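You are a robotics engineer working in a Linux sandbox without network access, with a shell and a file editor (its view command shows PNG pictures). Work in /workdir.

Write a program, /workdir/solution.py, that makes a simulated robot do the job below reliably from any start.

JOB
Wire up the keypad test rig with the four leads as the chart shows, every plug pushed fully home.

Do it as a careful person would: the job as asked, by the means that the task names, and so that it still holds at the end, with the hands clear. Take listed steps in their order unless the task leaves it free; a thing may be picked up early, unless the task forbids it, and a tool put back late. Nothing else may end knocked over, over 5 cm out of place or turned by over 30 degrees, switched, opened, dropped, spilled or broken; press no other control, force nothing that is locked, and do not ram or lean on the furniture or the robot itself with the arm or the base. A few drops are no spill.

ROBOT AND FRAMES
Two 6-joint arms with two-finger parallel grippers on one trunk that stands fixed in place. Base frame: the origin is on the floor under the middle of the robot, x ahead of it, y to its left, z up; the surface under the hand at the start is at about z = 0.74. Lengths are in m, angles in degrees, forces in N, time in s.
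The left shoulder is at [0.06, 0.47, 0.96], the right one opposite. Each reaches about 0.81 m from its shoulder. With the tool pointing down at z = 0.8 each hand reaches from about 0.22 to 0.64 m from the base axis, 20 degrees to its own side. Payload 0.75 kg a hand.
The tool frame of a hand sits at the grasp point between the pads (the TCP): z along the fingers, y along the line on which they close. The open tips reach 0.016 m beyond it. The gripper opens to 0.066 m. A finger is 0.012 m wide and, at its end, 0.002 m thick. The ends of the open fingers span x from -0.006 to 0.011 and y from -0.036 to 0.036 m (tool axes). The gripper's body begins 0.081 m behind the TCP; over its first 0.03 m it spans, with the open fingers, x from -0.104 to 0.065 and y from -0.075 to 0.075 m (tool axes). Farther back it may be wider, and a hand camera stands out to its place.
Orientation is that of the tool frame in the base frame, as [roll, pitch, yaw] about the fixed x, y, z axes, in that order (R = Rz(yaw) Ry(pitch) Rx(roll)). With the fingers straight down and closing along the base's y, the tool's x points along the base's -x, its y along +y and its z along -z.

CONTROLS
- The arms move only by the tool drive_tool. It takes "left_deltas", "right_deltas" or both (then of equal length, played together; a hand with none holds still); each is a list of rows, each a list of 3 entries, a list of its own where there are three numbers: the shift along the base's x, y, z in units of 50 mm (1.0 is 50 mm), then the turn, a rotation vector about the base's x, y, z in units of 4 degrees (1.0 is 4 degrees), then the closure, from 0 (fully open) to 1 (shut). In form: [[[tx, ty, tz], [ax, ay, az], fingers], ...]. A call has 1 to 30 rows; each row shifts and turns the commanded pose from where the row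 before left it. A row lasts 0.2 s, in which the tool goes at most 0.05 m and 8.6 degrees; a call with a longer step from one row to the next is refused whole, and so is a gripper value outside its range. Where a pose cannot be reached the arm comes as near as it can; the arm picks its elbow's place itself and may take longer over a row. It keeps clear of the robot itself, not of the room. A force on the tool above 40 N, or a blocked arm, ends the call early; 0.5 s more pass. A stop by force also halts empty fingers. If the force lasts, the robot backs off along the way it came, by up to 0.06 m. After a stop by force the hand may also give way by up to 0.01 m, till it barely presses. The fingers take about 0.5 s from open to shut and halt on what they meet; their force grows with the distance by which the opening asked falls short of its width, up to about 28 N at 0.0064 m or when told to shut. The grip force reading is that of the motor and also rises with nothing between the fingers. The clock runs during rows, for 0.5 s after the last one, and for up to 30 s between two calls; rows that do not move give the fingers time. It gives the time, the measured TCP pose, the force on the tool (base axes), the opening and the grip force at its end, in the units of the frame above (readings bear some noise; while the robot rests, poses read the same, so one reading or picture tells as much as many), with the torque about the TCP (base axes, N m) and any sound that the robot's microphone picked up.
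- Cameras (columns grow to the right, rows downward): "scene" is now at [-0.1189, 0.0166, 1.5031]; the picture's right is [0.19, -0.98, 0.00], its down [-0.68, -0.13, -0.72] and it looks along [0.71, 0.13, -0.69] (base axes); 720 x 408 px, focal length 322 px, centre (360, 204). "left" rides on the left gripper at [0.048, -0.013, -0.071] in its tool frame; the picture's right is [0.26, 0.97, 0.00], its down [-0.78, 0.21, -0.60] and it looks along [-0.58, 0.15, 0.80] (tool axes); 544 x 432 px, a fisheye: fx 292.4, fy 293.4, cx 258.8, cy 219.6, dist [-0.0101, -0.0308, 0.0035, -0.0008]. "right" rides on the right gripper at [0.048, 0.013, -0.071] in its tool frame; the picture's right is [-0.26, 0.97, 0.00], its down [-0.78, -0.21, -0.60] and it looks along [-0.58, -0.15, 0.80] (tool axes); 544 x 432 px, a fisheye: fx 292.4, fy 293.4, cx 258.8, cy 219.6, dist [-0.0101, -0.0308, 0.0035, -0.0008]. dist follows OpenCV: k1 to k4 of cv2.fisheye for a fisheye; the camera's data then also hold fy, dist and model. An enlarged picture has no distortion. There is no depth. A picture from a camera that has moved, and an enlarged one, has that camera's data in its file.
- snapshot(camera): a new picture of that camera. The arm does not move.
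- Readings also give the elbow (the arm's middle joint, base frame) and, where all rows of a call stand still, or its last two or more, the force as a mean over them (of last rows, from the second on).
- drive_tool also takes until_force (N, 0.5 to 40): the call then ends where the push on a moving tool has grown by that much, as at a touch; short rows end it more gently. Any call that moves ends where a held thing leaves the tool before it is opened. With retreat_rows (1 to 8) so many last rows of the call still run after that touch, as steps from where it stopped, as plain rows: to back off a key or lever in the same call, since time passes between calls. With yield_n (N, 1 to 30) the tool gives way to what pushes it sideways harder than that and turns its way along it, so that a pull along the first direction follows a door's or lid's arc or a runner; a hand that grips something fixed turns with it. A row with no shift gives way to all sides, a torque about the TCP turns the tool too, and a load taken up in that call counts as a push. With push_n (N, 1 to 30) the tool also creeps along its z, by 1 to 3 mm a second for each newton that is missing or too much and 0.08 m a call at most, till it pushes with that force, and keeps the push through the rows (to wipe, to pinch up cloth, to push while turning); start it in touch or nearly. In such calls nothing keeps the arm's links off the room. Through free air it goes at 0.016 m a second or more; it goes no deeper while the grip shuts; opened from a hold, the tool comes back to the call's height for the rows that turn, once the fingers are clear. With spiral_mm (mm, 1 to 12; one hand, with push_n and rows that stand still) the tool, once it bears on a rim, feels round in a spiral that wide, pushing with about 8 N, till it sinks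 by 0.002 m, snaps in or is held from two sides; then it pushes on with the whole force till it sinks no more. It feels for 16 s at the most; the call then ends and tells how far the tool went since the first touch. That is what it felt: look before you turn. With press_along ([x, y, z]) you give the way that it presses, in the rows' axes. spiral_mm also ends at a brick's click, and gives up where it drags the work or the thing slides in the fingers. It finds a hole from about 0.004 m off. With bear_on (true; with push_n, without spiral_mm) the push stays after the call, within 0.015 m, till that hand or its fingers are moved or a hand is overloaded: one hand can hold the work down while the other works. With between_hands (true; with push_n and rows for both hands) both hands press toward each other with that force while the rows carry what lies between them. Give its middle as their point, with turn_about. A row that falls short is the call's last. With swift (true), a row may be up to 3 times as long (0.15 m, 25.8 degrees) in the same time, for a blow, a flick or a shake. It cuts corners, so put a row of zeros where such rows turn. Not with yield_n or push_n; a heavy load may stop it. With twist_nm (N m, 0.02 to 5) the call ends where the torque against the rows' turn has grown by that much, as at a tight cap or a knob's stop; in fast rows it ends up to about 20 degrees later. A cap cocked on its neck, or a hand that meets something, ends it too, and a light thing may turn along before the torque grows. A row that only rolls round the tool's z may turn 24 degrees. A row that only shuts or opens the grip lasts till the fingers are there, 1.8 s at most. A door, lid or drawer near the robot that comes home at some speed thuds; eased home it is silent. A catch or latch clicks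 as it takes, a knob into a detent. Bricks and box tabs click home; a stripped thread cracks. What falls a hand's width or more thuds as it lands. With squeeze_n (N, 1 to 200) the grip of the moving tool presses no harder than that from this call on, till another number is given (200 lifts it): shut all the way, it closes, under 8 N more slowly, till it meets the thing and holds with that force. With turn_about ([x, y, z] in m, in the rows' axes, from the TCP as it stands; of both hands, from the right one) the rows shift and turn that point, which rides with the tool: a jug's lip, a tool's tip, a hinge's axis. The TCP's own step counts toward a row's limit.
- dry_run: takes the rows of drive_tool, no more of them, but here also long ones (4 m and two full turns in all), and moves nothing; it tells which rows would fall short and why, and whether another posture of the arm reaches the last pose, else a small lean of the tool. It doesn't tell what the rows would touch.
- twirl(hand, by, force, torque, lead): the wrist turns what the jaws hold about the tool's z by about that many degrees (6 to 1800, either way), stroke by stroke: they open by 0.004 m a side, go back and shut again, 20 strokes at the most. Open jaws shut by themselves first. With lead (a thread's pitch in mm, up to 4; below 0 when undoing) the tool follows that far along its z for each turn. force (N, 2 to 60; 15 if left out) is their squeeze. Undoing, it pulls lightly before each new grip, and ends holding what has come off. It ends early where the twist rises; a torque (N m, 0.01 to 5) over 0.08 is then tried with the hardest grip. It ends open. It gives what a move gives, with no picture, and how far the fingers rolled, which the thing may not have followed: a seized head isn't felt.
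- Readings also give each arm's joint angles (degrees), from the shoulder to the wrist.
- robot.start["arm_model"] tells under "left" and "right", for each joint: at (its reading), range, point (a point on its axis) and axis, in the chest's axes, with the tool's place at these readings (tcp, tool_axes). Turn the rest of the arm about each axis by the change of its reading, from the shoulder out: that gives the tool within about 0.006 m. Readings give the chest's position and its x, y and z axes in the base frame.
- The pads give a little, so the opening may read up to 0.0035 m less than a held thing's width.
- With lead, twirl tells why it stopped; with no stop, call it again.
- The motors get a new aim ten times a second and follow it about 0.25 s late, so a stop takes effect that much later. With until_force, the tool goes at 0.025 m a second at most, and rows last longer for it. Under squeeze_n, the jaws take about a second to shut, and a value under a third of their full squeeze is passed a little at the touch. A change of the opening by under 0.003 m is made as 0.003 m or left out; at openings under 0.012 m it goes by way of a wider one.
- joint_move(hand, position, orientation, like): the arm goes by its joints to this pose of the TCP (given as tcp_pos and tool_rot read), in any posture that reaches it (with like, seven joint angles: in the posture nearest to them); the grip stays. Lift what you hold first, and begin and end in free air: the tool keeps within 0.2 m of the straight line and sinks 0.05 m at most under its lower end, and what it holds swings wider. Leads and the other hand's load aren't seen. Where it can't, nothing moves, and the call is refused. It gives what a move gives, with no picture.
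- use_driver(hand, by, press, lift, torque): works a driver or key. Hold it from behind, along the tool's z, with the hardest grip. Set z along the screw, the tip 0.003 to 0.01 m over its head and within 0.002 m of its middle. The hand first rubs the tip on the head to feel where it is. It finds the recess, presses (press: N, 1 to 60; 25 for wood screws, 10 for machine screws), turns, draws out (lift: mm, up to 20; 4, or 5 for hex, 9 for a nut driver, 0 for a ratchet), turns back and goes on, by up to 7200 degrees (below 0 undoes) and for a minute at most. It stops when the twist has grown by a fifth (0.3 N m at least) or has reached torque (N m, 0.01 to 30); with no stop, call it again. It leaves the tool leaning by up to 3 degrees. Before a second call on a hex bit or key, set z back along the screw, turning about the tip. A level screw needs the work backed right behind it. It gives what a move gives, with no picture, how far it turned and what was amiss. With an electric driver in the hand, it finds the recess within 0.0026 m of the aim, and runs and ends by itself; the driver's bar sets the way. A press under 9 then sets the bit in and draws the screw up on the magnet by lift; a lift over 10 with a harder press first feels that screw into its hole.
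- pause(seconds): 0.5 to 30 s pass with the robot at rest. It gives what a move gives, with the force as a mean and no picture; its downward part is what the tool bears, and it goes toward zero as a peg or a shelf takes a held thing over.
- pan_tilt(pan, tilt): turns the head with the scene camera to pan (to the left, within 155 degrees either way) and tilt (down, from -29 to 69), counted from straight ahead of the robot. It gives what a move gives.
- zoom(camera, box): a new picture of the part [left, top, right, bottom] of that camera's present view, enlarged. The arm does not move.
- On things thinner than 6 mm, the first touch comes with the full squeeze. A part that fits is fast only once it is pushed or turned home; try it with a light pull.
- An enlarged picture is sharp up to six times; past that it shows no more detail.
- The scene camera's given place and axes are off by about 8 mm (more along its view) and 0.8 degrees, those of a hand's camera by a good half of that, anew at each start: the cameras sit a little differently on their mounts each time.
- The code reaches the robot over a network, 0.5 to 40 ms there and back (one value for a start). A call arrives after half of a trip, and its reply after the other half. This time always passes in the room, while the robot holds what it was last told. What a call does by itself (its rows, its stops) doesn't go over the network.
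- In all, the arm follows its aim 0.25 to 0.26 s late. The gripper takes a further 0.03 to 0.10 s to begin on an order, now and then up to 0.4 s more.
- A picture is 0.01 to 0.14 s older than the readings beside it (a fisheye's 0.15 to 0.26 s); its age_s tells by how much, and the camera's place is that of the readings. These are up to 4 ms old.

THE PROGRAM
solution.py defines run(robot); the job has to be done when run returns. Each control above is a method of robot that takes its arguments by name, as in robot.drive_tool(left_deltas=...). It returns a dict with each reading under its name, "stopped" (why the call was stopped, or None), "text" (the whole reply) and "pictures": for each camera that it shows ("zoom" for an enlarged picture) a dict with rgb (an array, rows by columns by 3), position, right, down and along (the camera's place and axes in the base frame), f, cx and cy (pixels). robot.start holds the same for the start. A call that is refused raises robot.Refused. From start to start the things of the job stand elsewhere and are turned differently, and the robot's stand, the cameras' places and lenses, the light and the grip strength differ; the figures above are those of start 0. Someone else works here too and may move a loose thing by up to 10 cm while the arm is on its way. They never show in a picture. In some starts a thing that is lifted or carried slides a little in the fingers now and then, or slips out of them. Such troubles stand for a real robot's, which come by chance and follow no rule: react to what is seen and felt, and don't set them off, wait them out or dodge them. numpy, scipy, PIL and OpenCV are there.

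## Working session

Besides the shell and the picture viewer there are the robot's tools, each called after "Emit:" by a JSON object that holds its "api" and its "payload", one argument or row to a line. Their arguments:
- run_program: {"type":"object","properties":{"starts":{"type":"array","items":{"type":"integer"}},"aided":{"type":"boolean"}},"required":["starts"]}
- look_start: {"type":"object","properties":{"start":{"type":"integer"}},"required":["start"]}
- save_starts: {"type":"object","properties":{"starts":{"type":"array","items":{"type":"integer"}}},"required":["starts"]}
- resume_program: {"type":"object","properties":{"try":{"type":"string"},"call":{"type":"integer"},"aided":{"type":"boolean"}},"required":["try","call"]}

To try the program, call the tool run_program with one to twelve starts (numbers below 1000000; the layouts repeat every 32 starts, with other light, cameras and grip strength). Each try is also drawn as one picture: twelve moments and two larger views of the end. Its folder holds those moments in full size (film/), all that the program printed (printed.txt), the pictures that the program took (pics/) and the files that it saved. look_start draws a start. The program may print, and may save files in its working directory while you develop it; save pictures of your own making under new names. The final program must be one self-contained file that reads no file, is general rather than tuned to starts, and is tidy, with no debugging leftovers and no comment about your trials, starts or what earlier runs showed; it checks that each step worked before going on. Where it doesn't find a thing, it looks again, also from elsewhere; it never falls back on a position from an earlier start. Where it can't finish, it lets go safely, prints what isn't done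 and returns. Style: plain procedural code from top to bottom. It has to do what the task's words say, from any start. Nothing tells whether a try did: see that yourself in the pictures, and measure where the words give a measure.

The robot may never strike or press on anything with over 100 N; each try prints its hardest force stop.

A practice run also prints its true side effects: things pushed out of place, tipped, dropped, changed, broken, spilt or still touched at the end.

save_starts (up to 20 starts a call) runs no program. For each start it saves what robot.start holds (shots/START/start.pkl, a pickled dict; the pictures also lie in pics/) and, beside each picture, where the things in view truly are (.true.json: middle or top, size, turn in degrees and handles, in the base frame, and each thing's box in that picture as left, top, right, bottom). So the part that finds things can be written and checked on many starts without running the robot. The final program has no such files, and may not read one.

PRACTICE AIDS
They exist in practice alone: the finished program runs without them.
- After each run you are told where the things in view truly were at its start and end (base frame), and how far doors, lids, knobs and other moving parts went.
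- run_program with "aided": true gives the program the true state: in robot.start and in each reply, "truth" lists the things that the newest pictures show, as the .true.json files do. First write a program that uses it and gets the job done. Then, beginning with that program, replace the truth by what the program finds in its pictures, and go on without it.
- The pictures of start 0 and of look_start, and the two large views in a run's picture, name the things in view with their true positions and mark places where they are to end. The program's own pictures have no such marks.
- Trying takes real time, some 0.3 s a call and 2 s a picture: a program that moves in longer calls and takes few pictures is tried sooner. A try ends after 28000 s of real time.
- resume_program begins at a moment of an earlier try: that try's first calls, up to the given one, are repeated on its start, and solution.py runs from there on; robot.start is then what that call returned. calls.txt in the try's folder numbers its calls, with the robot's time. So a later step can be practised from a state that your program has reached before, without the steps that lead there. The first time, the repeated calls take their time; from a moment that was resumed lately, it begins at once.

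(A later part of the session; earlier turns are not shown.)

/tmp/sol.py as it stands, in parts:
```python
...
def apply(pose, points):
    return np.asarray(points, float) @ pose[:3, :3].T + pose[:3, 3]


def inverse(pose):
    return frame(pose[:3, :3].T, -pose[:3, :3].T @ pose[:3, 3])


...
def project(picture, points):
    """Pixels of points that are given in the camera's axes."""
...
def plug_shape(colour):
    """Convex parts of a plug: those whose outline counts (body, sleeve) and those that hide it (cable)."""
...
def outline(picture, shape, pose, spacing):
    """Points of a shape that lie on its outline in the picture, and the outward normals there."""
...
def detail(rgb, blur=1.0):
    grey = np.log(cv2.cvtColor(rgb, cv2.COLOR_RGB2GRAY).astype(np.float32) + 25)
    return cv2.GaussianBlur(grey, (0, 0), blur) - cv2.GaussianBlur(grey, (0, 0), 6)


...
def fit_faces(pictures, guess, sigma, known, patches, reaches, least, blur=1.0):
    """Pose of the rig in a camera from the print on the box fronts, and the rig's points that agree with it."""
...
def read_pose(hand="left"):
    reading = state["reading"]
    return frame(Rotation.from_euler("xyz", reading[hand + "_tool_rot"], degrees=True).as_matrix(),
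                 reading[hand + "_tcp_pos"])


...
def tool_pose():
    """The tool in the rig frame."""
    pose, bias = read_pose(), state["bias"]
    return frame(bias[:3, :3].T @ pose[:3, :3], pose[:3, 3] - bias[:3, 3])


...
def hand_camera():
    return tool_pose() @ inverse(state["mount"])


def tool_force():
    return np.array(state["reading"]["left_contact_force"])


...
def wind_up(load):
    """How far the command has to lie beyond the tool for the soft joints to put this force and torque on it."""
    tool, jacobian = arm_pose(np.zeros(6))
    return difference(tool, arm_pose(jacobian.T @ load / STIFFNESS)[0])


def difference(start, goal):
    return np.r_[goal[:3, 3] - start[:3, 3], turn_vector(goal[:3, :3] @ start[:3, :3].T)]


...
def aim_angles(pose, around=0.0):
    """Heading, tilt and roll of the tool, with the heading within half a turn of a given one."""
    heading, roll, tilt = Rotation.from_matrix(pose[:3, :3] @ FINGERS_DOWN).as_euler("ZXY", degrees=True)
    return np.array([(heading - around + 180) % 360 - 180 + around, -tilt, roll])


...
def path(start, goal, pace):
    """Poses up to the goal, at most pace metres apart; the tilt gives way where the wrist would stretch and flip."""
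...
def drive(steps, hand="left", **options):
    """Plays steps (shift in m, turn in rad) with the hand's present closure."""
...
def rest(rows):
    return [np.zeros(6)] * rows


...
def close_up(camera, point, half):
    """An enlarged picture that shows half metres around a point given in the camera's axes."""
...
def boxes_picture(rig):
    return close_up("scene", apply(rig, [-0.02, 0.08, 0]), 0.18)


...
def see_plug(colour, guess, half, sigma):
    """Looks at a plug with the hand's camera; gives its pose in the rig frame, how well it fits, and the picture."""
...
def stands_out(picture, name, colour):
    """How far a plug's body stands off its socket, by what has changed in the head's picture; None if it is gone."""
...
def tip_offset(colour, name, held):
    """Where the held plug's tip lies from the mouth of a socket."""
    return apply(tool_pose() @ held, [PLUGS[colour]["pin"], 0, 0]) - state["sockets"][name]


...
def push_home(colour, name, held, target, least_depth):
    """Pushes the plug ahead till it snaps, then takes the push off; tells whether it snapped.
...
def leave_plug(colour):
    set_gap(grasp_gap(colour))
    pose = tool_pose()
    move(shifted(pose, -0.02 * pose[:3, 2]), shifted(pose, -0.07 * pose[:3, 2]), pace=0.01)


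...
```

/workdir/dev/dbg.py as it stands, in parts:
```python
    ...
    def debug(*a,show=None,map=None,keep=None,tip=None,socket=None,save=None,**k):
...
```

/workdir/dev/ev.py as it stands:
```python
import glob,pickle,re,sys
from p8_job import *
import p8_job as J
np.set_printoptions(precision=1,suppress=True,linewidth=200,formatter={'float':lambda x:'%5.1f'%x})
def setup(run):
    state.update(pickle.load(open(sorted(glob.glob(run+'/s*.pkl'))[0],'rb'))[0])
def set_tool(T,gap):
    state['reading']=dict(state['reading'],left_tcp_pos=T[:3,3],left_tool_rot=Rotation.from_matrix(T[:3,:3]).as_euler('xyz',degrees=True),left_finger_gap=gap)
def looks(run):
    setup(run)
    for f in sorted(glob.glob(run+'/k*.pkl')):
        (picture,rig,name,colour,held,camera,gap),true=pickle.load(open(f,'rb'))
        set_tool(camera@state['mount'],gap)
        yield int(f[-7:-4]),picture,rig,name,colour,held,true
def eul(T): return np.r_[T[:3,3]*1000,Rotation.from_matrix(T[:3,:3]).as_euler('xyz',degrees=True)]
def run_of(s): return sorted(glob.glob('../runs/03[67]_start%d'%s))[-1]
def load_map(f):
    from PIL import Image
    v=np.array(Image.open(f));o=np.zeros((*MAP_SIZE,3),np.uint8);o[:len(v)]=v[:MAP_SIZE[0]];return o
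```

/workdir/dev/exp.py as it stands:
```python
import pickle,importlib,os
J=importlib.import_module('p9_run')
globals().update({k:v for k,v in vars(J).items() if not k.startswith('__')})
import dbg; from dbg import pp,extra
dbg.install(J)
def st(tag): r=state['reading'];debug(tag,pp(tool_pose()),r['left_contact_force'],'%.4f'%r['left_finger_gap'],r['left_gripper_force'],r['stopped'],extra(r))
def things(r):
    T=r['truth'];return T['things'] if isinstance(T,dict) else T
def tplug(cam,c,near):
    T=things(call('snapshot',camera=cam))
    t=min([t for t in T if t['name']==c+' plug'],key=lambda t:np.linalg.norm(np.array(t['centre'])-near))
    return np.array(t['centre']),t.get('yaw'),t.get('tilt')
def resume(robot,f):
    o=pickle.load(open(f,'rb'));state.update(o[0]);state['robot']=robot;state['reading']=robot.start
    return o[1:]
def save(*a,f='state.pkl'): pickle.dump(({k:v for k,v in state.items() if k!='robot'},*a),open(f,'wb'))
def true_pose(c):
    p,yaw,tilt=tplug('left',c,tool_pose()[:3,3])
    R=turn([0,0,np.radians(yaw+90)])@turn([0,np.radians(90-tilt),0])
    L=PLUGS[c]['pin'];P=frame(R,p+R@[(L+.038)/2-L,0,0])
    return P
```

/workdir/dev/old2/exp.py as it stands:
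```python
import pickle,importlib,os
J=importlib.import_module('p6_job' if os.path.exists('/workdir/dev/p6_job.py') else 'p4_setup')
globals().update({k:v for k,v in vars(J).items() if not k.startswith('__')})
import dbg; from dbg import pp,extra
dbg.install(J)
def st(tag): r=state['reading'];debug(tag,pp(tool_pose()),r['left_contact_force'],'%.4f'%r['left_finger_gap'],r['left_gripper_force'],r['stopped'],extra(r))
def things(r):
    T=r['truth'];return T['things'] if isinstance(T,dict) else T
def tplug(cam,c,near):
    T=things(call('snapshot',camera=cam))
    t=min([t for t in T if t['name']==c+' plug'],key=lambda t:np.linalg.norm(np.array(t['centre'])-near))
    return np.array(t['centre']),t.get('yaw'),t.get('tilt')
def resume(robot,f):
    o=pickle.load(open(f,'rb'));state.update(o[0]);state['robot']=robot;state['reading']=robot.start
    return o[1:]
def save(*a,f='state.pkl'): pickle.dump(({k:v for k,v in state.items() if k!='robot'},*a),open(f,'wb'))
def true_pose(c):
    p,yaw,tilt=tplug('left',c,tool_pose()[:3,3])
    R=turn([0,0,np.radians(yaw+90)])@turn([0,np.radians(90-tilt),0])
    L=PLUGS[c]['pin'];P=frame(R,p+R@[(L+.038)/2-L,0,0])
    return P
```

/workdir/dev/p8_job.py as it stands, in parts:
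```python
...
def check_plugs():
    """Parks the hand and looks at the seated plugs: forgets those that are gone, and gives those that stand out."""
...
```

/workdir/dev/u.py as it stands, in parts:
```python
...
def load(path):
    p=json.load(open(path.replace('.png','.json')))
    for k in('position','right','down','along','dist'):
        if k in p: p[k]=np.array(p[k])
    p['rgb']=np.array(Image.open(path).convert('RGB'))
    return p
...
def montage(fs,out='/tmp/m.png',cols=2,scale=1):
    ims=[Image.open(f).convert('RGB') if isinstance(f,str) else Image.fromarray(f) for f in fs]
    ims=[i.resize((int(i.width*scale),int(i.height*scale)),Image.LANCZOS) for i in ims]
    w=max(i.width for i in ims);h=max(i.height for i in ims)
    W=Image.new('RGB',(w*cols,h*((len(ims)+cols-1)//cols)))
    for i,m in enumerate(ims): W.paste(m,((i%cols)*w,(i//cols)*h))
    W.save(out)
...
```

```bash
cd /workdir/runs; awk '$1>=128 && $1<=245' 039_start15/log.txt | grep -v "options\|socket\| plug \| at " | cut -c1-150 | sed "s/\['stops.*//" | awk '!/push [0-9]/ || NR%2==0'; awk '$1>=567 && $1<=662' 039_start15/log.txt | grep -v "options\|socket" | cut -c1-150 | sed "s/\['stops.*//" | awk '!/push [0-9]/ || NR%4==0'
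```

```text
 129.3    push 1 [-3.18 -0.59 -0.99] -0.00 [-0.  0.  0.] [-12.6  12.5   5.1] [  0.7   24.82 -45.46] []
 130.7    push 3 [ 0.31 -0.42  0.38] 0.10 [0.1 0.  0. ] [-15.1  13.8   5.5] [  0.66  24.78 -45.37] []
 132.1    push 5 [ 1.61 -0.72  0.18] 1.13 [1.13 0.   0.  ] [-9.4 10.1  6.1] [  0.58  24.83 -45.15] []
 133.6    push 7 [ 1.78 -1.03  0.24] 2.34 [2.34 0.   0.  ] [-9.1  5.6  3.7] [  0.55  24.65 -45.39] []
 135.0    push 9 [ 1.99 -1.02  0.18] 3.82 [1.78 2.9  1.38] [-14.    8.7   3.4] [  0.46  24.78 -45.36] []
 136.4    push 11 [ 2.3  -1.02  0.33] 5.23 [1.52 5.38 2.55] [-9.   3.7  2.6] [  0.36  24.92 -45.33] []
 137.8    push 13 [ 2.5  -1.02  0.23] 6.74 [0.93 8.32 3.94] [-10.6   2.8   1.3] [  0.36  24.92 -45.33] []
 139.3    push 15 [ 2.5  -0.99  0.3 ] 8.24 [ 0.19 11.44  5.45] [-10.8   2.5  -0.1] [  0.42  24.87 -45.24] []
 140.2    top TRUE None
 142.1  * pushed 5 V False [ 1.69 -0.37  0.23] [-0.2 -2.1  0.3]
 153.1    held [-0.23  0.03  3.25] mm [-0.   -1.06 -0.03] deg
 153.1    miss [-42.13  -3.24   5.31] [ -52.13 -172.39    5.23] mm [-45.49  -0.16   0.47] deg TRUE None
 157.3    held [-0.45 -0.06  3.34] mm [-0.   -1.1  -0.07] deg
 157.3    miss [-19.82   1.42   0.28] [ -29.82 -167.53    0.19] mm [-44.65  -0.19  -0.69] deg TRUE None
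 160.8    held [-0.41 -0.11  3.34] mm [-0.   -1.24 -0.14] deg
 160.8    miss [-8.45  0.3   0.29] [ -18.45 -168.71    0.22] mm [-44.63  -0.12  -0.31] deg TRUE None
 160.8    lined call 135
 162.3    push 1 [-2.96  0.68 -0.43] 0.09 [0.09 0.   0.  ] [-12.2  12.3   4.9] [ -0.27  24.74 -44.54] []
 163.7    push 3 [ 0.02 -0.46  0.3 ] 0.19 [0.19 0.   0.  ] [-15.5  13.    6.1] [ -0.23  24.57 -44.47] []
 165.1    push 5 [ 0.07 -1.07  0.21] 1.24 [1.24 0.   0.  ] [-18.5  15.8   7.2] [ -0.17  24.25 -44.74] []
 166.5    push 7 [ 1.19 -0.74  0.47] 2.68 [2.68 0.   0.  ] [-9.3  8.4  3. ] [ -0.6   24.7  -44.73] []
 168.1    push 9 [ 1.94 -0.87  0.41] 3.80 [ 4.79 -0.74 -0.52] [-12.5   9.1   3.3] [ -0.78  25.1  -44.65] []
 169.5    push 11 [ 2.03 -0.97  0.47] 5.19 [5.2  0.84 0.16] [-16.6   9.9   4.4] [ -0.69  24.97 -44.68] []
 170.9    push 13 [ 2.66 -0.74  0.58] 6.60 [5.35 2.79 1.01] [-7.7  0.3  1.1] [ -0.83  25.27 -44.71] []
 172.5    push 15 [ 2.74 -0.76  0.56] 8.07 [5.79 4.35 1.63] [-6.9 -1.3  0.3] [ -1.25  25.51 -44.55] []
 174.0    push 17 [ 2.84 -0.99  0.59] 9.53 [6.15 6.01 2.31] [-5.  -2.   1.2] [ -0.86  25.22 -44.92] []
 174.0    top TRUE None
 175.9  * pushed 5 V False [ 2.24 -0.35  0.49] [-1.7 -0.9  2.2]
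 187.1    held [-0.44 -0.01  3.48] mm [-0.01 -1.15  0.07] deg
 187.1    miss [-41.58  -3.17   7.66] [ -51.58 -172.22    7.65] mm [-45.59   0.22  -0.11] deg TRUE None
 191.1    held [-0.53 -0.06  3.51] mm [-0.   -1.41 -0.04] deg
 191.1    miss [-19.74   0.76  -0.26] [ -29.74 -168.39   -0.34] mm [-45.45  -0.2    0.43] deg TRUE None
 194.5    held [-0.51 -0.12  3.54] mm [-0.   -1.54 -0.11] deg
 194.5    miss [-9.57 -0.33 -0.03] [ -19.57 -169.45   -0.14] mm [-45.35  -0.31   0.31] deg TRUE None
 194.5    lined call 170
 195.3    push 0 [-7.47  0.37 -0.23] 0.00 [0. 0. 0.] [-12.2  11.1   4.3] [  0.15  24.79 -45.35] []
 196.8    push 2 [-1.88  0.27  0.82] 0.22 [0.22 0.   0.  ] [-12.   11.6   4.4] [  0.24  24.65 -45.38] []
 198.2    push 4 [-0.02 -0.72 -0.2 ] 0.34 [0.34 0.   0.  ] [-14.4  12.2   4.2] [  0.21  24.4  -45.12] []
 199.6    push 6 [ 0.67 -0.19  0.02] 1.55 [1.55 0.   0.  ] [-11.5  12.1   3.6] [ -0.11  24.56 -44.78] []
 201.0    push 8 [ 0.85 -0.38  0.1 ] 2.98 [2.98 0.   0.  ] [-5.9  4.7  1.7] [  0.21  24.19 -44.96] []
 202.5    push 10 [ 1.26 -0.55  0.13] 4.35 [2.67 2.38 1.49] [-10.    5.7   2.1] [  0.26  24.23 -45.06] []
 203.9    push 12 [ 1.46 -0.5   0.08] 5.78 [2.02 5.25 3.22] [-7.7  1.1 -1.4] [  0.06  24.37 -45.03] []
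 205.3    push 14 [ 1.57 -0.32  0.15] 7.24 [1.15 8.39 5.12] [-10.8   3.7  -1.6] [  0.15  24.38 -44.72] []
 206.8    push 16 [ 1.56 -0.45  0.13] 8.80 [ 0.19 11.66  7.08] [-0.9 -7.9 -4.8] [  0.18  24.28 -44.84] []
 208.2    push 18 [ 1.59 -0.46 -0.01] 10.31 [-0.88 15.09  9.12] [  0.6 -12.   -7.1] [ -0.23  24.78 -44.63] []
 209.6    push 20 [ 1.57 -0.39  0.11] 11.88 [-2.42 19.15 11.48] [ -0.8  -9.4 -10.2] [ -0.57  24.88 -44.5 ] []
 211.2    push 22 [ 1.69 -0.06  0.19] 13.37 [-3.07 22.   13.22] [-1.5 -9.5 -8.3] [ -0.31  24.84 -44.41] []
 212.7    push 24 [ 2.19 -0.01  0.54] 14.83 [-2.65 23.38 14.22] [  4.8 -18.1  -9.6] [ -0.11  24.7  -44.45] []
 214.1    push 26 [2.89 0.14 0.99] 16.17 [-1.31 23.56 14.5 ] [  1.1 -15.6  -9.8] [ -0.31  24.84 -44.41] []
 215.5    push 28 [4.42 0.7  1.48] 17.30 [ 2.6  20.27 12.86] [-6.3 -7.  -9.3] [ -0.31  25.05 -44.57] []
 216.9    push 30 [4.7  0.44 1.74] 18.57 [ 7.24 16.01 10.71] [ -4.7 -11.4  -6.1] [ -0.17  24.81 -45.03] []
 218.4    push 32 [4.75 0.46 1.88] 19.96 [10.96 13.02  9.15] [ -8.2 -10.   -7.4] [ -0.24  25.21 -44.95] []
 219.8    push 34 [5.06 0.29 2.  ] 21.55 [13.63 11.49  8.28] [-11.6  -4.4  -5.4] [ -0.59  25.52 -44.97] []
 221.2    push 36 [5.67 0.19 2.15] 22.95 [17.12  8.86  6.81] [-14.3   0.3  -4.5] [ -0.61  25.61 -45.16] []
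 222.7    push 38 [5.97 0.02 2.17] 24.28 [20.98  5.74  5.05] [-16.   -2.8  -3.7] [ -0.89  25.87 -45.4 ] []
 223.7  STOP stopped in row 1 (left hand): the arm was blocked; the commanded pose is now the measured 
 223.7    push 39 [5.98 1.45 2.4 ] 24.98 [22.58  4.64  4.39] [-8.1  8.1  3.5] [ -0.85  25.91 -45.49] 
 223.7  * pushed 5 V False [5.98 1.45 2.4 ] [-8.1  8.1  3.5]
 224.4    push 0 [6.05 1.21 2.33] 0.00 [0. 0. 0.] [-18.4  18.2   7.7] [ -0.68  25.52 -45.27] 
 225.8    push 2 [ 6.48 -0.3   1.23] 1.37 [1.37 0.   0.  ] [-9.4  9.5  5.9] [ -0.98  25.31 -45.1 ] 
 227.2    push 4 [ 6.4  -0.5   0.99] 2.89 [2.89 0.   0.  ] [-17.2  14.    4. ] [ -0.68  25.17 -45.14] 
 228.8    push 6 [ 6.69 -0.6   0.98] 4.38 [2.73 2.2  1.14] [-11.5   8.7   4.8] [ -1.07  25.44 -45.07] 
 230.3    push 8 [ 6.92 -0.59  0.78] 5.84 [2.64 4.3  2.23] [-18.4  13.7   4.6] [ -0.86  25.44 -45.08] 
 231.7    push 10 [ 7.03 -0.29  0.73] 7.30 [2.42 6.56 3.47] [-21.2  15.9   3.7] [ -0.57  25.3  -45.12] 
 233.1    push 12 [ 7.13 -0.37  0.8 ] 8.79 [2.57 8.31 4.48] [-19.3  12.9   2.3] [ -0.9   25.53 -44.96] 
 234.6    push 14 [ 7.34 -0.3   0.74] 10.25 [2.82 9.94 5.42] [-13.1   7.7   0.4] [ -1.34  25.98 -44.65] 
 236.0    push 16 [ 7.42 -0.52  0.7 ] 11.78 [ 2.68 12.08  6.61] [-14.    5.6  -0.9] [ -1.    25.53 -44.96] 
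 237.4    push 18 [ 7.72 -0.66  0.5 ] 13.18 [ 2.84 13.81  7.62] [-13.4   0.6  -1.7] [ -1.28  25.8  -44.89] 
 239.0    push 20 [ 7.92 -0.61  0.45] 14.64 [ 2.31 16.46  9.12] [-16.7   4.6  -2.3] [ -1.09  25.67 -44.93] 
 240.4    push 22 [ 8.45 -0.13  0.82] 16.01 [ 2.77 17.79  9.94] [-9.8 -3.6 -4.4] [ -1.11  25.89 -44.78] 
 241.8    push 24 [ 9.58 -0.07  1.61] 17.38 [ 4.4  17.6   9.96] [-4.7 -9.4 -5.4] [ -1.12  26.1  -44.93] 
 244.4  * pushed 5 V True [9.29 1.44 1.99] [-0.5 -1.3 -3.6]
 567.6  outs {'5 V': np.float64(0.9), 'TRIG': np.float64(-0.3), 'LAMP': np.float64(1.0), 'C': np.float64(0.7), 'ROWS': np.float64(0.4)}
 567.6  * step again LAMP 1.01
 575.4 #071 plug red 1.00 1.00
 577.0 #072 plug red 1.00 1.00
 578.6 #073 plug red 1.00 1.00
 579.8 #074 plug red 1.00 1.00
 586.4    push 1 [ 8.94 -0.15 -0.04] 1.02 [1.02 0.   0.  ] [-13.7  13.1   4.9] [ -0.33  25.71 -24.97] 
 589.2    push 5 [ 9.57 -0.29  0.07] 5.12 [4.54 0.66 0.47] [-6.1  2.3  4.6] [ -0.62  25.98 -24.63] 
 592.1    push 9 [10.29 -0.45 -0.3 ] 8.66 [8.95 0.31 0.16] [-14.8   8.5   4.9] [ -0.51  26.01 -24.82] 
 595.0    push 13 [10.27 -0.79 -0.43] 12.74 [11.2   2.38  1.73] [-12.3   1.7   4.1] [ -0.52  25.93 -24.93] 
 597.8    push 17 [10.5  -0.87 -0.51] 16.72 [12.95  5.02  3.72] [-14.7   2.2   2.2] [ -0.85  26.22 -24.68] 
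 600.7    push 21 [10.52 -0.93 -0.57] 20.79 [14.37  8.03  5.99] [-19.2   1.5  -0.7] [ -0.85  26.31 -24.57] 
 603.5    push 25 [10.51 -1.08 -0.67] 24.87 [15.38 11.52  8.6 ] [-16.6  -2.2  -3.5] [ -0.95  26.31 -24.57] 
 605.6    top TRUE None
 615.3  outs {'5 V': np.float64(0.9), 'TRIG': np.float64(-0.3), 'LAMP': np.float64(1.1), 'C': np.float64(0.7), 'ROWS': np.float64(0.4)}
 615.3  * step again LAMP 1.14
 623.1 #075 plug red 1.00 1.00
 624.8 #076 plug red 1.00 1.00
 626.4 #077 plug red 1.00 1.00
 627.5 #078 plug red 1.00 1.00
 634.1    push 1 [ 8.77 -0.15 -0.18] 1.04 [1.04 0.   0.  ] [-17.   14.6   5.9] [  0.27  25.6  -25.09] 
 637.0    push 5 [ 9.5  -0.75 -0.29] 4.92 [4.56 0.66 0.48] [-18.4  13.7   6.1] [ -0.36  26.03 -24.91] 
 639.8    push 9 [10.42 -0.86 -0.45] 8.57 [7.53 1.93 1.39] [-14.6   6.6   4.2] [ -0.3   26.09 -25.19] 
 642.7    push 13 [10.43 -0.97 -0.51] 12.60 [8.99 4.92 3.61] [-22.1  10.9   1.9] [ -0.4   26.18 -25.08] 
 645.5    push 17 [10.47 -1.12 -0.63] 16.72 [9.96 8.48 6.22] [-14.2  -1.3  -0.7] [ -0.44  26.37 -24.95] 
 648.6    push 21 [10.69 -1.43 -0.64] 20.66 [10.71 12.28  9.02] [-15.9  -2.3  -3.7] [ -0.57  26.57 -24.82] 
 651.4    push 25 [10.7  -1.45 -0.72] 24.74 [10.56 17.11 12.56] [-12.2  -8.9  -8. ] [ -0.72  26.64 -24.62] 
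 653.3  STOP stopped in row 1 (left hand): the arm was blocked; the commanded pose is now the measured 
 661.4  outs {'5 V': np.float64(0.9), 'TRIG': np.float64(-0.3), 'LAMP': np.float64(-0.3), 'C': np.float64(0.7), 'ROWS': np.float64(0.5)}
 661.4 #079 survey call 608
 661.4  * step green tug 4.93 [-85.22  -6.74] [ 0. 22.  0.] 0.02 [-99.93 101.36]
```

```bash
cd /workdir/dev; cat > watch.py <<'EOF'
from exp import *
def true_state(colour,name,held):
    """Tool by the face's print, plug in the tool, plug in the rig."""
    guess=inverse(hand_camera())
    picture=close_up('left',apply(guess,state['sockets'][name]+[0,0,0.015]),0.09)
    pose,points=fit_faces([picture],guess,np.array([0.05]*3+[0.012]*3),detail(state['face']),state['marks'],(12,5,4),0.7)
    tool=inverse(pose)@state['mount']
    hook=J.HOOK[0];J.HOOK[0]=lambda *a,**k:None
    seen,share,pic=see_plug(colour,tool_pose()@held,0.04,[0.03 if PLUGS[colour]['flat'] else 0.001,0.12,0.03,0.005,0.002,0.005])
    J.HOOK[0]=hook
    h=inverse(tool_pose())@seen
    d=difference(tool_pose()@held,tool@held);e=difference(held,h)
    P=tool@h
    return 'n%d hidden %s %s | slip %s %s | plug %s ax %s'%(len(points),d[:3]*1000,np.degrees(d[3:]),inverse(held)[:3,:3]@e[:3]*1000,np.degrees(inverse(held)[:3,:3]@e[3:]),(P[:3,3]-state['sockets'][name])*1000,np.degrees(P[1:3,0])),picture,points,pose
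EOF
cat > ../solution.py <<'EOF'
import sys; sys.path.insert(0,'/workdir/dev')
from watch import *
def run(robot):
    colour,name,held=resume(robot,'/workdir/runs/039_start7/c166.pkl')
    np.set_printoptions(precision=1)
    hook=J.HOOK[0]
    def h(*a,**k):
        hook(*a,**k)
        if a[0]=='  push' and a[1]%3==0:
            s,p,pts,pose=true_state(colour,name,held)
            hook('*',a[1],a[2],'%.0f'%a[3],s,show=(p,pts,pose),tip=colour,socket=name)
    J.HOOK[0]=h
    print(true_state(colour,name,held)[0])
    print(push_home(colour,name,held,np.array([0,0.0003]),0.007))
    print(true_state(colour,name,held)[0])
EOF
```

```text
(no output)
```

Emit:
{"api": "resume_program", "payload": {
  "try": "039_start7",
  "call": 166,
  "aided": true
}}

```text
start 7: the program ran to its end; ended at 224 s after 65 calls; force stops 0; side effects: tr green lead b is still touched; picture: runs/040_start7/film.png
truly, at the start (base frame, m): red lead middle [0.426, 0.088, 0.745]; red plug middle [0.406, 0.268, 0.746], turned 14.0 degrees; red plug middle [0.408, -0.09, 0.746], turned 166.0 degrees; yellow lead middle [0.394, 0.12, 0.743]; yellow plug middle [0.435, 0.354, 0.746], turned -5.0 degrees; yellow plug middle [0.365, -0.115, 0.746], turned 179.0 degrees; green lead middle [0.34, 0.111, 0.743]; green plug middle [0.385, 0.346, 0.746], turned -11.0 degrees; green plug middle [0.295, -0.124, 0.746], turned 169.0 degrees; blue lead middle [0.279, 0.27, 0.742]; blue plug middle [0.282, 0.544, 0.746], turned -1.0 degrees; blue plug middle [0.276, -0.003, 0.746], turned 179.0 degrees
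truly, at the end (base frame, m): red lead middle [0.409, 0.065, 0.745]; red plug middle [0.371, 0.239, 0.747], turned 5.0 degrees; red plug middle [0.402, -0.104, 0.746], turned 154.0 degrees; yellow lead middle [0.33, -0.021, 0.743]; yellow plug middle [0.39, 0.199, 0.746], turned -22.0 degrees; yellow plug middle [0.395, -0.227, 0.746], turned -131.0 degrees; green lead middle [0.343, 0.194, 0.763]; green plug middle [0.463, 0.287, 0.785], turned -90.0 degrees; green plug middle [0.458, 0.089, 0.786], turned -91.0 degrees; blue lead middle [0.279, 0.272, 0.742]; blue plug middle [0.282, 0.544, 0.746], turned 0.0 degrees; blue plug middle [0.278, -0.001, 0.746], turned 180.0 degrees; top frame middle [0.41, -0.392, 0.761], turned -90.0 degrees; green membrane middle [0.41, -0.48, 0.757], turned -90.0 degrees; parts rest middle [0.41, -0.48, 0.748], turned -90.0 degrees; wiring chart middle [0.762, 0.147, 0.99], turned -91.0 degrees
n55 hidden [-0.4  0.2  0.3] [ 0.   0.3 -0. ] | slip [ 0.  0. -0.] [ 0. -0. -0.] | plug [-22.7  -0.4   0.2] ax [ 0.3 -0.8]
 198.3 #001 * 0 [-7.1 -0.9 -0.1] 0 n54 hidden [-0.8 -0.1  0.3] [ 0.   0.3 -0.1] | slip [ 0.2  0.  -0.1] [-0.  -0.4 -0. ] | plug [-21.7  -1.2   0.3] ax [ 0.2 -0.4] TRUE [-9.5 -1.   0.1  0.  88. ]
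 200.7 #002 * 3 [1.2 0.2 0.6] 0 n58 hidden [-1.3 -0.5  0.4] [-0.1  0.5 -0.2] | slip [ 0.5  0.  -0.2] [ 0.  -0.8 -0. ] | plug [-13.6  -0.3   0.9] ax [ 0.1 -0.3] TRUE [-1.5 -0.5  1.1 -1.  88. ]
 203.2 #003 * 6 [ 4.4 -0.1 -0.3] 2 n55 hidden [-0.8 -0.4  0.7] [-0.1  0.5 -0.1] | slip [ 0.6 -0.  -0.2] [-0. -1. -0.] | plug [-9.8 -0.5  0.4] ax [ 0.1 -0.5] TRUE [ 1.5 -0.5 -0.4 -1.  87. ]
 205.6 #004 * 9 [ 6.2 -0.3 -0.5] 5 n54 hidden [-0.7 -0.1  0.8] [-0.1  0.5 -0.1] | slip [0.  0.  0.1] [ 0.  -0.4  0.3] | plug [-8.4 -0.5  0.5] ax [ 0.4 -0.8] TRUE [ 3.5 -0.5  0.1 -1.  88. ]
 208.1 #005 * 12 [ 6.9 -0.2 -0.2] 8 n50 hidden [-0.7 -0.3  0.4] [-0.1  0.6 -0.1] | slip [0.3 0.  0. ] [-0.  -0.8  0.2] | plug [-7.4 -0.5  0.4] ax [ 0.3 -0.3] TRUE [ 4.5 -0.5  0.1 -1.  88. ]
 210.6 #006 * 15 [ 9.5 -0.2  0.4] 11 n49 hidden [-1.1 -0.2  0.3] [-0.1  0.5 -0.1] | slip [ 0.5  0.2 -0.7] [-0.   0.4  0.4] | plug [-5.  -0.2  0.2] ax [ 0.2 -1.1] TRUE [ 6.5 -0.5 -0.4 -1.  87. ]
 213.0 #007 * 18 [10.2 -0.3  0.2] 15 n48 hidden [-1.1 -0.2  0.6] [ 0.   0.6 -0.3] | slip [ 0.7  0.2 -0.7] [-0.   0.2  0.4] | plug [-4.1 -0.3  0.1] ax [ 0.2 -0.9] TRUE [ 7.5 -0.5 -0.4 -1.  87. ]
 215.5 #008 * 21 [10.7 -0.3  0.2] 18 n48 hidden [-0.9 -0.4  0.5] [-0.1  0.6 -0. ] | slip [ 0.8  0.3 -0.8] [-0.   0.   0.5] | plug [-3.4 -0.3 -0. ] ax [ 0.  -0.6] TRUE [ 7.5 -0.5 -0.4 -1.  87. ]
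 218.0 #009 * 24 [11.  -0.4  0.2] 22 n49 hidden [-0.8 -0.3  0.6] [-0.1  0.6 -0. ] | slip [ 0.5  0.3 -0.7] [-0.   0.3  0.7] | plug [-3.3 -0.3  0.1] ax [ 0.2 -0.8] TRUE [ 8.5 -0.5 -0.4 -1.  87. ]
 220.4 #010 * 27 [11.7 -0.3  0.4] 26 n49 hidden [-0.9 -0.4  0.4] [-0.1  0.5 -0.1] | slip [ 0.7  0.3 -0.8] [-0.   0.2  0.7] | plug [-2.4 -0.3 -0. ] ax [ 0.1 -0.6] TRUE [ 8.5 -0.5 -0.4 -1.  87. ]
False
n46 hidden [-0.4 -0.   0.2] [-0.1  0.2 -0.2] | slip [ 0.6  0.2 -0.6] [-0.  -0.2  0.5] | plug [-2.1 -0.3 -0. ] ax [0.3 0. ]
```

```bash
cd /workdir/runs; awk '$1>=161 && $1<=198' 039_start7/log.txt | grep -v options | cut -c1-170; for r in 039_start2 039_start5 039_start7 039_start15; do grep -h mount $r/log.txt; done
```

```text
 161.0  outs {'TRIG': np.float64(-0.5)}
 161.0 #029 survey call 140
 161.0  * step green connect 5.52 [-175.42  -64.08] [-8. 26. -8.] START None
 170.2 #030 plug green 0.50 0.80
 170.2    off [-6.37  1.26 -4.69] mm [1.52 1.83 0.74] deg
 171.7 #031 plug green 0.98 0.98
 171.7    off [ 1.65 -0.6  -0.92] mm [-1.96 -0.21 -0.19] deg
 172.9 #032 plug green 1.00 1.00
 172.9    off [ 0.83 -0.44 -0.79] mm [ 0.49 -0.21  0.14] deg
 178.7    touch 0.10 [-189.28  -41.55  -28.12] [-3.8  7.4 13.1]
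 178.7    down [-2.47 -1.49  3.39] mm [-0.08  0.22  0.21] deg [-3.8  7.4 13.1]
 180.0    shut 0.0107 [-4.7  7.9 11.3]
 182.3 #033 plug green 0.99 0.99
 182.3    held [ 2.3  -0.25 -2.81] mm [-0.02  2.99 -0.89] deg
 188.6    at [-51.3   -1.88   0.17]
 190.1    at [-37.48  -0.88   0.34]
 190.1 #034 plug green 1.00 1.00
 190.1    held [ 3.33 -0.14 -3.46] mm [-0.03  1.37 -1.12] deg
 190.1    socket 0.91 [-0.63  0.03]
 190.1    miss [-36.48  -0.17   0.12] [-50.47 -26.12  -0.27] mm [-0.42 -1.42  0.04] deg TRUE None
 191.3    at [-32.57  -0.64  -0.19]
 192.6    at [-24.65  -0.43   1.2 ]
 193.7    at [-19.35  -0.25  -0.3 ]
 193.7 #035 plug green 1.00 1.00
 193.7    held [ 3.66 -0.12 -3.63] mm [-0.03  1.06 -1.11] deg
 193.7    socket 0.88 [0.24 0.09]
 193.7    miss [-19.03  -0.46  -0.47] [-33.03 -26.44  -0.56] mm [ 0.5 -0.2  0.2] deg TRUE None
 194.9    at [-15.92  -0.11  -0.37]
 196.1    at [-13.42  -0.21  -0.37]
 197.2    at [-7.72  0.39 -0.17]
 197.2 #036 plug green 0.99 0.99
 197.2    held [ 2.99 -0.16 -3.32] mm [-0.03  1.78 -0.92] deg
 197.2    socket 0.91 [0.53 0.01]
 197.2    miss [-8.36 -0.14 -0.07] [-22.36 -26.16   0.01] mm [0.41 0.51 0.35] deg TRUE None
 197.2    lined call 166
 198.0    push 0 [-7.16 -0.94  0.13] 0.00 [0. 0. 0.] [-8.5  9.7  1.6] [ 1.27 27.27  0.42] []
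   7.1  mount 0.96 [ 4.47 -2.67  4.04] [157. 143. 117.]
   6.8  mount 1.00 [ 9.88 -1.1  -5.22] [134. 121.  97.]
   6.3  mount 0.97 [ 3.35 -5.08 -4.46] [124. 114.  94.]
   6.2  mount 0.89 [ 3.48 -2.89 -2.79] [160. 150. 118.]
```

```bash
cd /workdir/dev; cat viz.py; cat > a.py <<'EOF'
from ev import *
from u import *
import viz;viz.V=J
ims=[]
for f in ('039_start7/d036','039_start2/d060'):
    p,what,pose,bench,mount=pickle.load(open('../runs/%s.pkl'%f,'rb'))
    print(what,p['rgb'].shape,p['f'],eul(pose))
    q=project(p,apply(pose,[-0.012,0,0])).astype(int)
    big=cv2.resize(p['rgb'],None,fx=3,fy=3,interpolation=cv2.INTER_CUBIC)
    pts,_=outline(p,plug_shape(what),pose,4)
    for a in project(p,apply(pose,pts)): cv2.circle(big,(int(a[0]*3+1.5),int(a[1]*3+1.5)),1,(255,255,255),-1)
    ims.append(big[max(0,q[1]*3-500):q[1]*3+500,max(0,q[0]*3-300):q[0]*3+300])
montage(ims,cols=2)
EOF
grep "plug green" ../runs/039_start2/log.txt | sed -n 7p; python a.py
```

```text
import sys;sys.path.insert(0,'/workdir/dev')
from u import load,montage,Image
import p1_vision as V, numpy as np, cv2
np.set_printoptions(precision=2,suppress=True,linewidth=200)
def draw(p,shape,pose,im=None,col=(255,0,255),marks=()):
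    im=p['rgb'].copy() if im is None else im
    if isinstance(shape,str): marks=([V.PLUGS[shape]['pin'],0,0],);shape=V.plug_shape(shape)
    pts,n=V.outline(p,shape,pose,5)
    for q in V.project(p,V.apply(pose,pts)): cv2.circle(im,(int(round(q[0])),int(round(q[1]))),1,col,-1)
    for X in marks:
        q=V.project(p,V.apply(pose,X));cv2.drawMarker(im,(int(round(q[0])),int(round(q[1]))),col,cv2.MARKER_CROSS,12)
    return im
 416.7 #062 plug green 1.00 1.00
green (544, 544, 3) 568.3 [ -7.99  -5.14 108.4  158.81 -62.06 121.12]
green (544, 544, 3) 556.3 [ -3.17 -10.33 109.22 163.16 -58.13 116.27]
```

View /tmp/m.png

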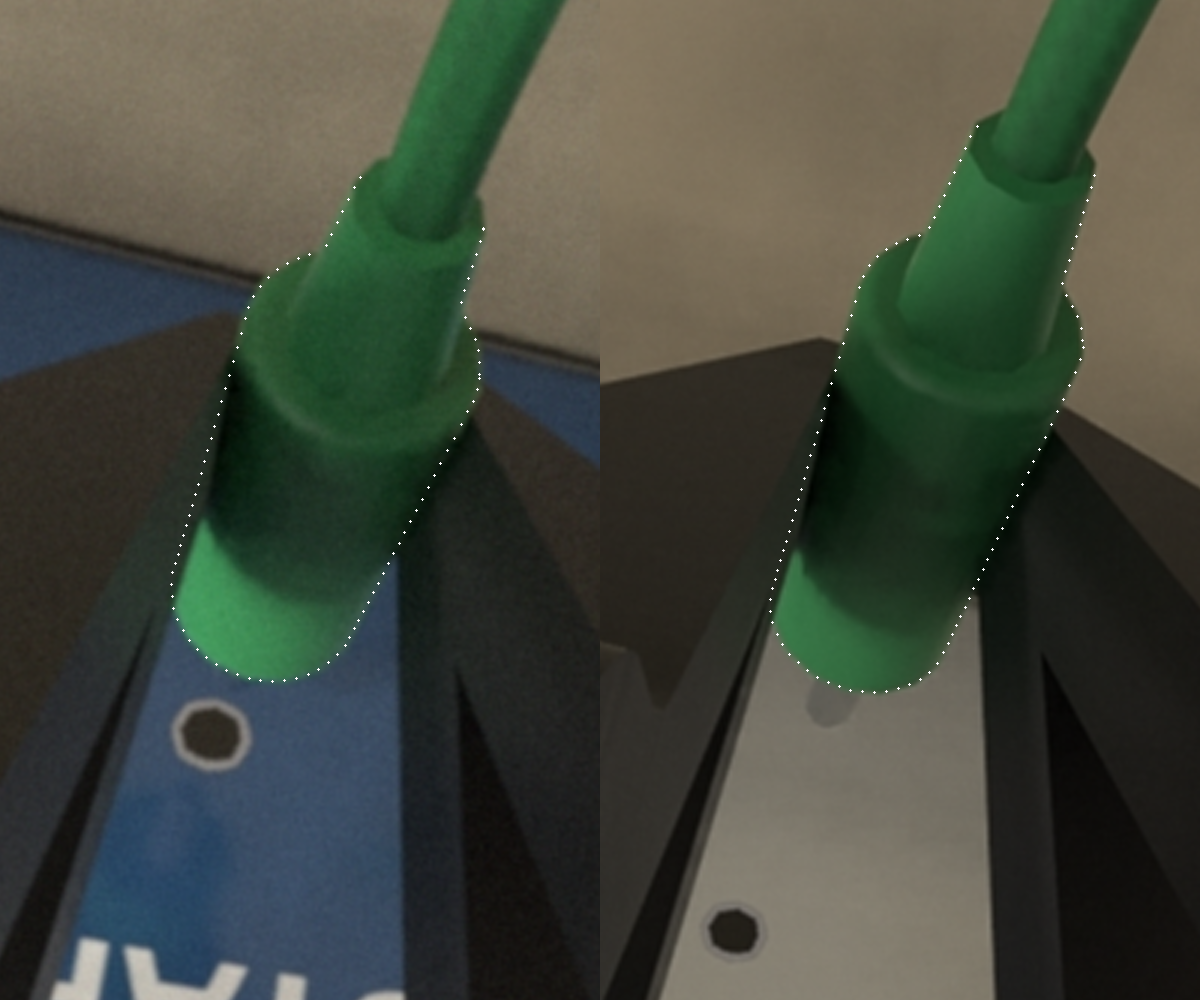

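```bash
cd /workdir/dev; cat > wig.py <<'EOF'
from watch import *
def shove(colour,name,held,target=np.array([0,0.0003]),A=2.0,f0=2.0,dF=2.5,rows=8,top=27,sign=1,verbose=True,cross=False):
    loads=np.vstack([np.eye(3),np.cross(read_pose()[:3,:3]@held[:3,3],np.eye(3)).T])
    give=wind_up(loads@AHEAD)[0]
    tip,push,progress,snapped=tip_offset(colour,name,held),0.0,STRIDE,False
    while push<3 and sign>0 and not snapped:
        more=(STRIDE-progress)/give
        reply=drive([np.r_[progress,0.5*(target-tip[1:])*(tip[0]<0.002),0,0,0]+wind_up(loads@((push+more)*AHEAD))-wind_up(loads@(push*AHEAD))])
        push+=more
        progress=(tip_offset(colour,name,held)-tip)[0];tip=tip_offset(colour,name,held)
        snapped='heard: snap' in reply['text']
    if sign<0: progress=0
    if verbose: debug('* in',tip*1000,push,tool_force(),aim_angles(tool_pose()),tip=colour,socket=name)
    arm=-read_pose()[:3,:3]@apply(held,[PLUGS[colour]['pin'],0,0])
    def lean(d):
        th=np.cross(d,AHEAD)*np.radians(A)
        return np.r_[np.cross(th,arm),th]
    while not snapped and abs(push)<top:
        ang=np.arange(rows)*2*np.pi/rows
        dirs=[np.array([0,np.sin(a),np.cos(a)]) for a in ang]+[np.zeros(3)]
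        if cross: dirs=[np.array([0,a,b]) for a,b in ((0,1),(0,1),(0,0),(0,-1),(0,-1),(1,0),(1,0),(0,0),(-1,0),(-1,0),(0,0))]
        offs=[wind_up(loads@(push*AHEAD))]+[np.r_[progress,0,0,0,0,0]+lean(d)+wind_up(loads@((push+sign*dF)*AHEAD+f0*d)) for d in dirs]
        reply=drive(np.diff(offs,axis=0));push+=sign*dF
        progress=(tip_offset(colour,name,held)-tip)[0];tip=tip_offset(colour,name,held)
        snapped='heard: snap' in reply['text']
        if verbose: debug('* wig',tip*1000,push,tool_force(),aim_angles(tool_pose()),snapped,reply['stopped'],tip=colour,socket=name)
        if reply['stopped']: return snapped,push
        if sign<0 and tip[0]<PLUGS[colour]['pin']-0.006: break
    easing=[wind_up(loads@((1-share)*push*AHEAD)) for share in np.linspace(0,1,6)]
    drive([np.r_[progress,0,0,0,0,0],*np.diff(easing,axis=0)]+rest(1))
    if verbose: debug('* eased',tip_offset(colour,name,held)*1000,tool_force(),aim_angles(tool_pose()),tip=colour,socket=name)
    return snapped,push
EOF
cat > ../solution.py <<'EOF'
import sys; sys.path.insert(0,'/workdir/dev')
from wig import *
def run(robot):
    colour,name,held=resume(robot,'/workdir/runs/039_start7/c166.pkl')
    np.set_printoptions(precision=1)
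    print(shove(colour,name,held))
    print(true_state(colour,name,held)[0])
    print(shove(colour,name,held,sign=-1))
    print(true_state(colour,name,held)[0])
EOF
```

```text
(no output)
```

Emit:
{"api": "resume_program", "payload": {
  "try": "039_start7",
  "call": 166,
  "aided": true
}}

```text
start 7: the program ran to its end; ended at 234 s after 35 calls; force stops 0; side effects: tr green lead b is still touched; picture: runs/041_start7/film.png
truly, at the start (base frame, m): red lead middle [0.426, 0.088, 0.745]; red plug middle [0.406, 0.268, 0.746], turned 14.0 degrees; red plug middle [0.408, -0.09, 0.746], turned 166.0 degrees; yellow lead middle [0.394, 0.12, 0.743]; yellow plug middle [0.435, 0.354, 0.746], turned -5.0 degrees; yellow plug middle [0.365, -0.115, 0.746], turned 179.0 degrees; green lead middle [0.34, 0.111, 0.743]; green plug middle [0.385, 0.346, 0.746], turned -11.0 degrees; green plug middle [0.295, -0.124, 0.746], turned 169.0 degrees; blue lead middle [0.279, 0.27, 0.742]; blue plug middle [0.282, 0.544, 0.746], turned -1.0 degrees; blue plug middle [0.276, -0.003, 0.746], turned 179.0 degrees
truly, at the end (base frame, m): red lead middle [0.409, 0.065, 0.745]; red plug middle [0.371, 0.239, 0.747], turned 5.0 degrees; red plug middle [0.402, -0.104, 0.746], turned 154.0 degrees; yellow lead middle [0.33, -0.021, 0.743]; yellow plug middle [0.39, 0.199, 0.746], turned -22.0 degrees; yellow plug middle [0.395, -0.227, 0.746], turned -131.0 degrees; green lead middle [0.328, 0.195, 0.756]; green plug middle [0.463, 0.287, 0.785], turned -90.0 degrees; green plug middle [0.426, 0.09, 0.776], turned -85.0 degrees; blue lead middle [0.273, 0.271, 0.742]; blue plug middle [0.282, 0.544, 0.746], turned 0.0 degrees;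 blue plug middle [0.277, 0.0, 0.746], turned -172.0 degrees; top frame middle [0.41, -0.392, 0.761], turned -90.0 degrees; green membrane middle [0.41, -0.48, 0.757], turned -90.0 degrees; parts rest middle [0.41, -0.48, 0.748], turned -90.0 degrees; blue dome sheet middle [0.41, -0.568, 0.759], turned -90.0 degrees
 203.6  * in [ 6.1 -0.4 -0. ] 3.49 [-6.1  3.2  0.8] [ 1.5 27.2  0.2] TRUE None
 205.9  * wig [10.9 -0.4 -0.5] 5.99 [-2.2 -4.8  4. ] [ 1.6 27.2  0.3] False None TRUE None
 208.2  * wig [12.4 -0.1 -1.9] 8.49 [-8.6  1.4  2.5] [ 1.8 26.7  1. ] False None TRUE None
 210.6  * wig [13.8 -0.1 -3. ] 10.99 [-7.7 -4.4  3.8] [ 1.7 26.8  1.1] False None TRUE None
 212.9  * wig [17.4  0.  -2.5] 13.49 [-8.4 -4.   1. ] [ 1.6 26.8  1. ] True None TRUE None
 214.8  * eased [17.3 -0.2 -2.4] [-7.7  7.2  2.6] [ 1.4 26.9  1.1] TRUE None
(True, np.float64(13.486883991438685))
n43 hidden [-0.9 -0.   0.2] [-0.1  0.6 -0.2] | slip [-1.3  0.2  1.8] [-0.  -3.5  0.8] | plug [ 1.1 -0.3 -0.2] ax [1.1 2. ]
 214.8  * in [17.3 -0.2 -2.4] 0.00 [-7.7  7.2  2.6] [ 1.4 26.9  1.1] TRUE [13.5  0.9  0.5  2.  91. ]
 217.7  * wig [17.2 -0.2 -3. ] -2.50 [ 1.6 -4.1  3.9] [ 1.8 26.4  1.2] False None TRUE [13.5 -0.1  0.5  2.  91. ]
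 220.3  * wig [17.2 -0.1 -3.1] -5.00 [ 5.9 -6.5  2. ] [ 2.  26.5  1.2] False None TRUE [13.4  0.4 -0.1  3.  92. ]
 222.6  * wig [17.   0.  -3.1] -7.50 [ 8.  -8.   2.5] [ 2.2 26.4  1.4] False None TRUE [12.4  0.4 -0.1  3.  92. ]
 225.2  * wig [16.8  0.1 -3.1] -10.00 [ 8.  -3.8  4.7] [ 2.4 26.1  1.5] False None TRUE [12.5  0.4  0.5  3.  91. ]
 227.5  * wig [16.1  0.1 -3.3] -12.50 [11.8 -6.8  2. ] [ 2.9 26.   1.4] False None TRUE [12.5  0.4  0.5  3.  91. ]
 229.8  * wig [10.6 -0.4 -4.9] -15.00 [ 9.7 -4.5  3.6] [ 2.7 25.6  1.6] False None TRUE [ 6.4  0.8  0.4  4.  93. ]
 232.2  * wig [-21.1 -18.2 -14.9] -17.50 [ 4.4 -7.4 -0.8] [ 0.2 24.1  2.1] False None TRUE [-24.6 -16.6  -8.2   3.   94. ]
 234.1  * eased [-20.1   1.1 -13. ] [ 2.7 -5.6 -5. ] [ 1.7 26.2  2.6] TRUE [-23.7   3.3  -6.3   5.   96. ]
(False, -17.5)
n52 hidden [-0.2  0.1  0.2] [-0.   0.3 -0.2] | slip [-1.1  0.4  3.9] [ -0.  -10.5   1.3] | plug [-35.3   1.2  -8.5] ax [1.5 8.5]
```

```bash
cd /workdir/dev; cat > ../solution.py <<'EOF'
import sys; sys.path.insert(0,'/workdir/dev')
from wig import *
def run(robot):
    colour,name,held=resume(robot,'/workdir/runs/039_start15/c101.pkl')
    np.set_printoptions(precision=1)
    J.close_up('left',J.apply(J.state['mount'],[0,0,0.008]),0.045)
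    print(true_state(colour,name,held)[0])
    print(shove(colour,name,held))
    print(true_state(colour,name,held)[0])
    leave_plug(colour);state['seated'][name]=colour;check_plugs()
    print(stands_out(boxes_picture(state['rig_in_head']),name,colour))
EOF
```

```text
(no output)
```

Emit:
{"api": "resume_program", "payload": {
  "try": "039_start15",
  "call": 101,
  "aided": true
}}

```text
start 15: the program ran to its end; ended at 153 s after 28 calls; force stops 0; side effects: none; picture: runs/042_start15/film.png
truly, at the start (base frame, m): red lead middle [0.491, 0.059, 0.743]; red plug middle [0.503, 0.24, 0.746], turned -7.0 degrees; red plug middle [0.495, -0.123, 0.746], turned -176.0 degrees; yellow lead middle [0.385, 0.192, 0.743]; yellow plug middle [0.37, 0.43, 0.746], turned 3.0 degrees; yellow plug middle [0.399, -0.046, 0.746], turned -177.0 degrees; green lead middle [0.447, 0.074, 0.743]; green plug middle [0.484, 0.31, 0.746], turned -8.0 degrees; green plug middle [0.411, -0.162, 0.746], turned 171.0 degrees; blue lead middle [0.342, 0.228, 0.742]; blue plug middle [0.35, 0.501, 0.746], turned -2.0 degrees; blue plug middle [0.333, -0.046, 0.746], turned 178.0 degrees
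truly, at the end (base frame, m): red lead middle [0.42, 0.021, 0.754]; red plug middle [0.51, -0.103, 0.784], turned -94.0 degrees; red plug middle [0.419, 0.196, 0.746], turned -14.0 degrees; yellow lead middle [0.385, 0.192, 0.743]; yellow plug middle [0.37, 0.43, 0.746], turned 4.0 degrees; yellow plug middle [0.399, -0.046, 0.746], turned -177.0 degrees; green lead middle [0.417, 0.097, 0.743]; green plug middle [0.397, 0.335, 0.746], turned 8.0 degrees; green plug middle [0.415, -0.141, 0.746], turned 173.0 degrees; blue lead middle [0.342, 0.228, 0.742]; blue plug middle [0.35, 0.501, 0.746], turned -2.0 degrees; blue plug middle [0.333, -0.046, 0.746], turned 178.0 degrees; top frame middle [0.46, -0.442, 0.761], turned -90.0 degrees; green membrane middle [0.46, -0.53, 0.757], turned -90.0 degrees; parts rest middle [0.46, -0.53, 0.748], turned -90.0 degrees; blue dome sheet middle [0.46, -0.618, 0.759], turned -90.0 degrees
n16 hidden [0.3 0.  0.3] [0.  0.4 0.4] | slip [-0. -0. -0.] [ 0.  0. -0.] | plug [-18.    0.1   0.4] ax [ 0.5 -0.5]
 134.5  * in [ 1.7 -0.8  0.2] 3.18 [-5.3  2.9  1. ] [  0.2  25.  -45.2] TRUE [ 1.5 -0.6  0.4  1.  91. ]
 136.8  * wig [ 3.9 -0.5  0.7] 5.68 [-10.3   6.1   0.7] [  1.   24.9 -45.4] False None TRUE [ 3.5  0.4  0.   1.  90. ]
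 139.2  * wig [ 5.4 -1.1  0.3] 8.18 [-6.5 -0.6  2.9] [  0.5  25.  -45.2] False None TRUE [ 4.5 -0.6  0.   1.  90. ]
 141.5  * wig [ 9.1 -0.7  0.4] 10.68 [-2.8 -5.2 -0.1] [  0.7  25.4 -45.4] True None TRUE [ 8.5  0.4  0.   1.  90. ]
 143.4  * eased [ 9.1 -0.5  0.7] [-12.8  11.3   4.5] [  0.6  24.7 -45.2] TRUE [ 8.5  0.4 -0.4  1.  89. ]
(True, np.float64(10.676472596203261))
n16 hidden [0.4 0.5 0. ] [ 0.2 -0.1  0.6] | slip [-0.2  0.1 -0.2] [ 0.  -0.3  0.1] | plug [-0.7  0.   0.6] ax [ 0.7 -0.1]
0.0006951665394669959
```

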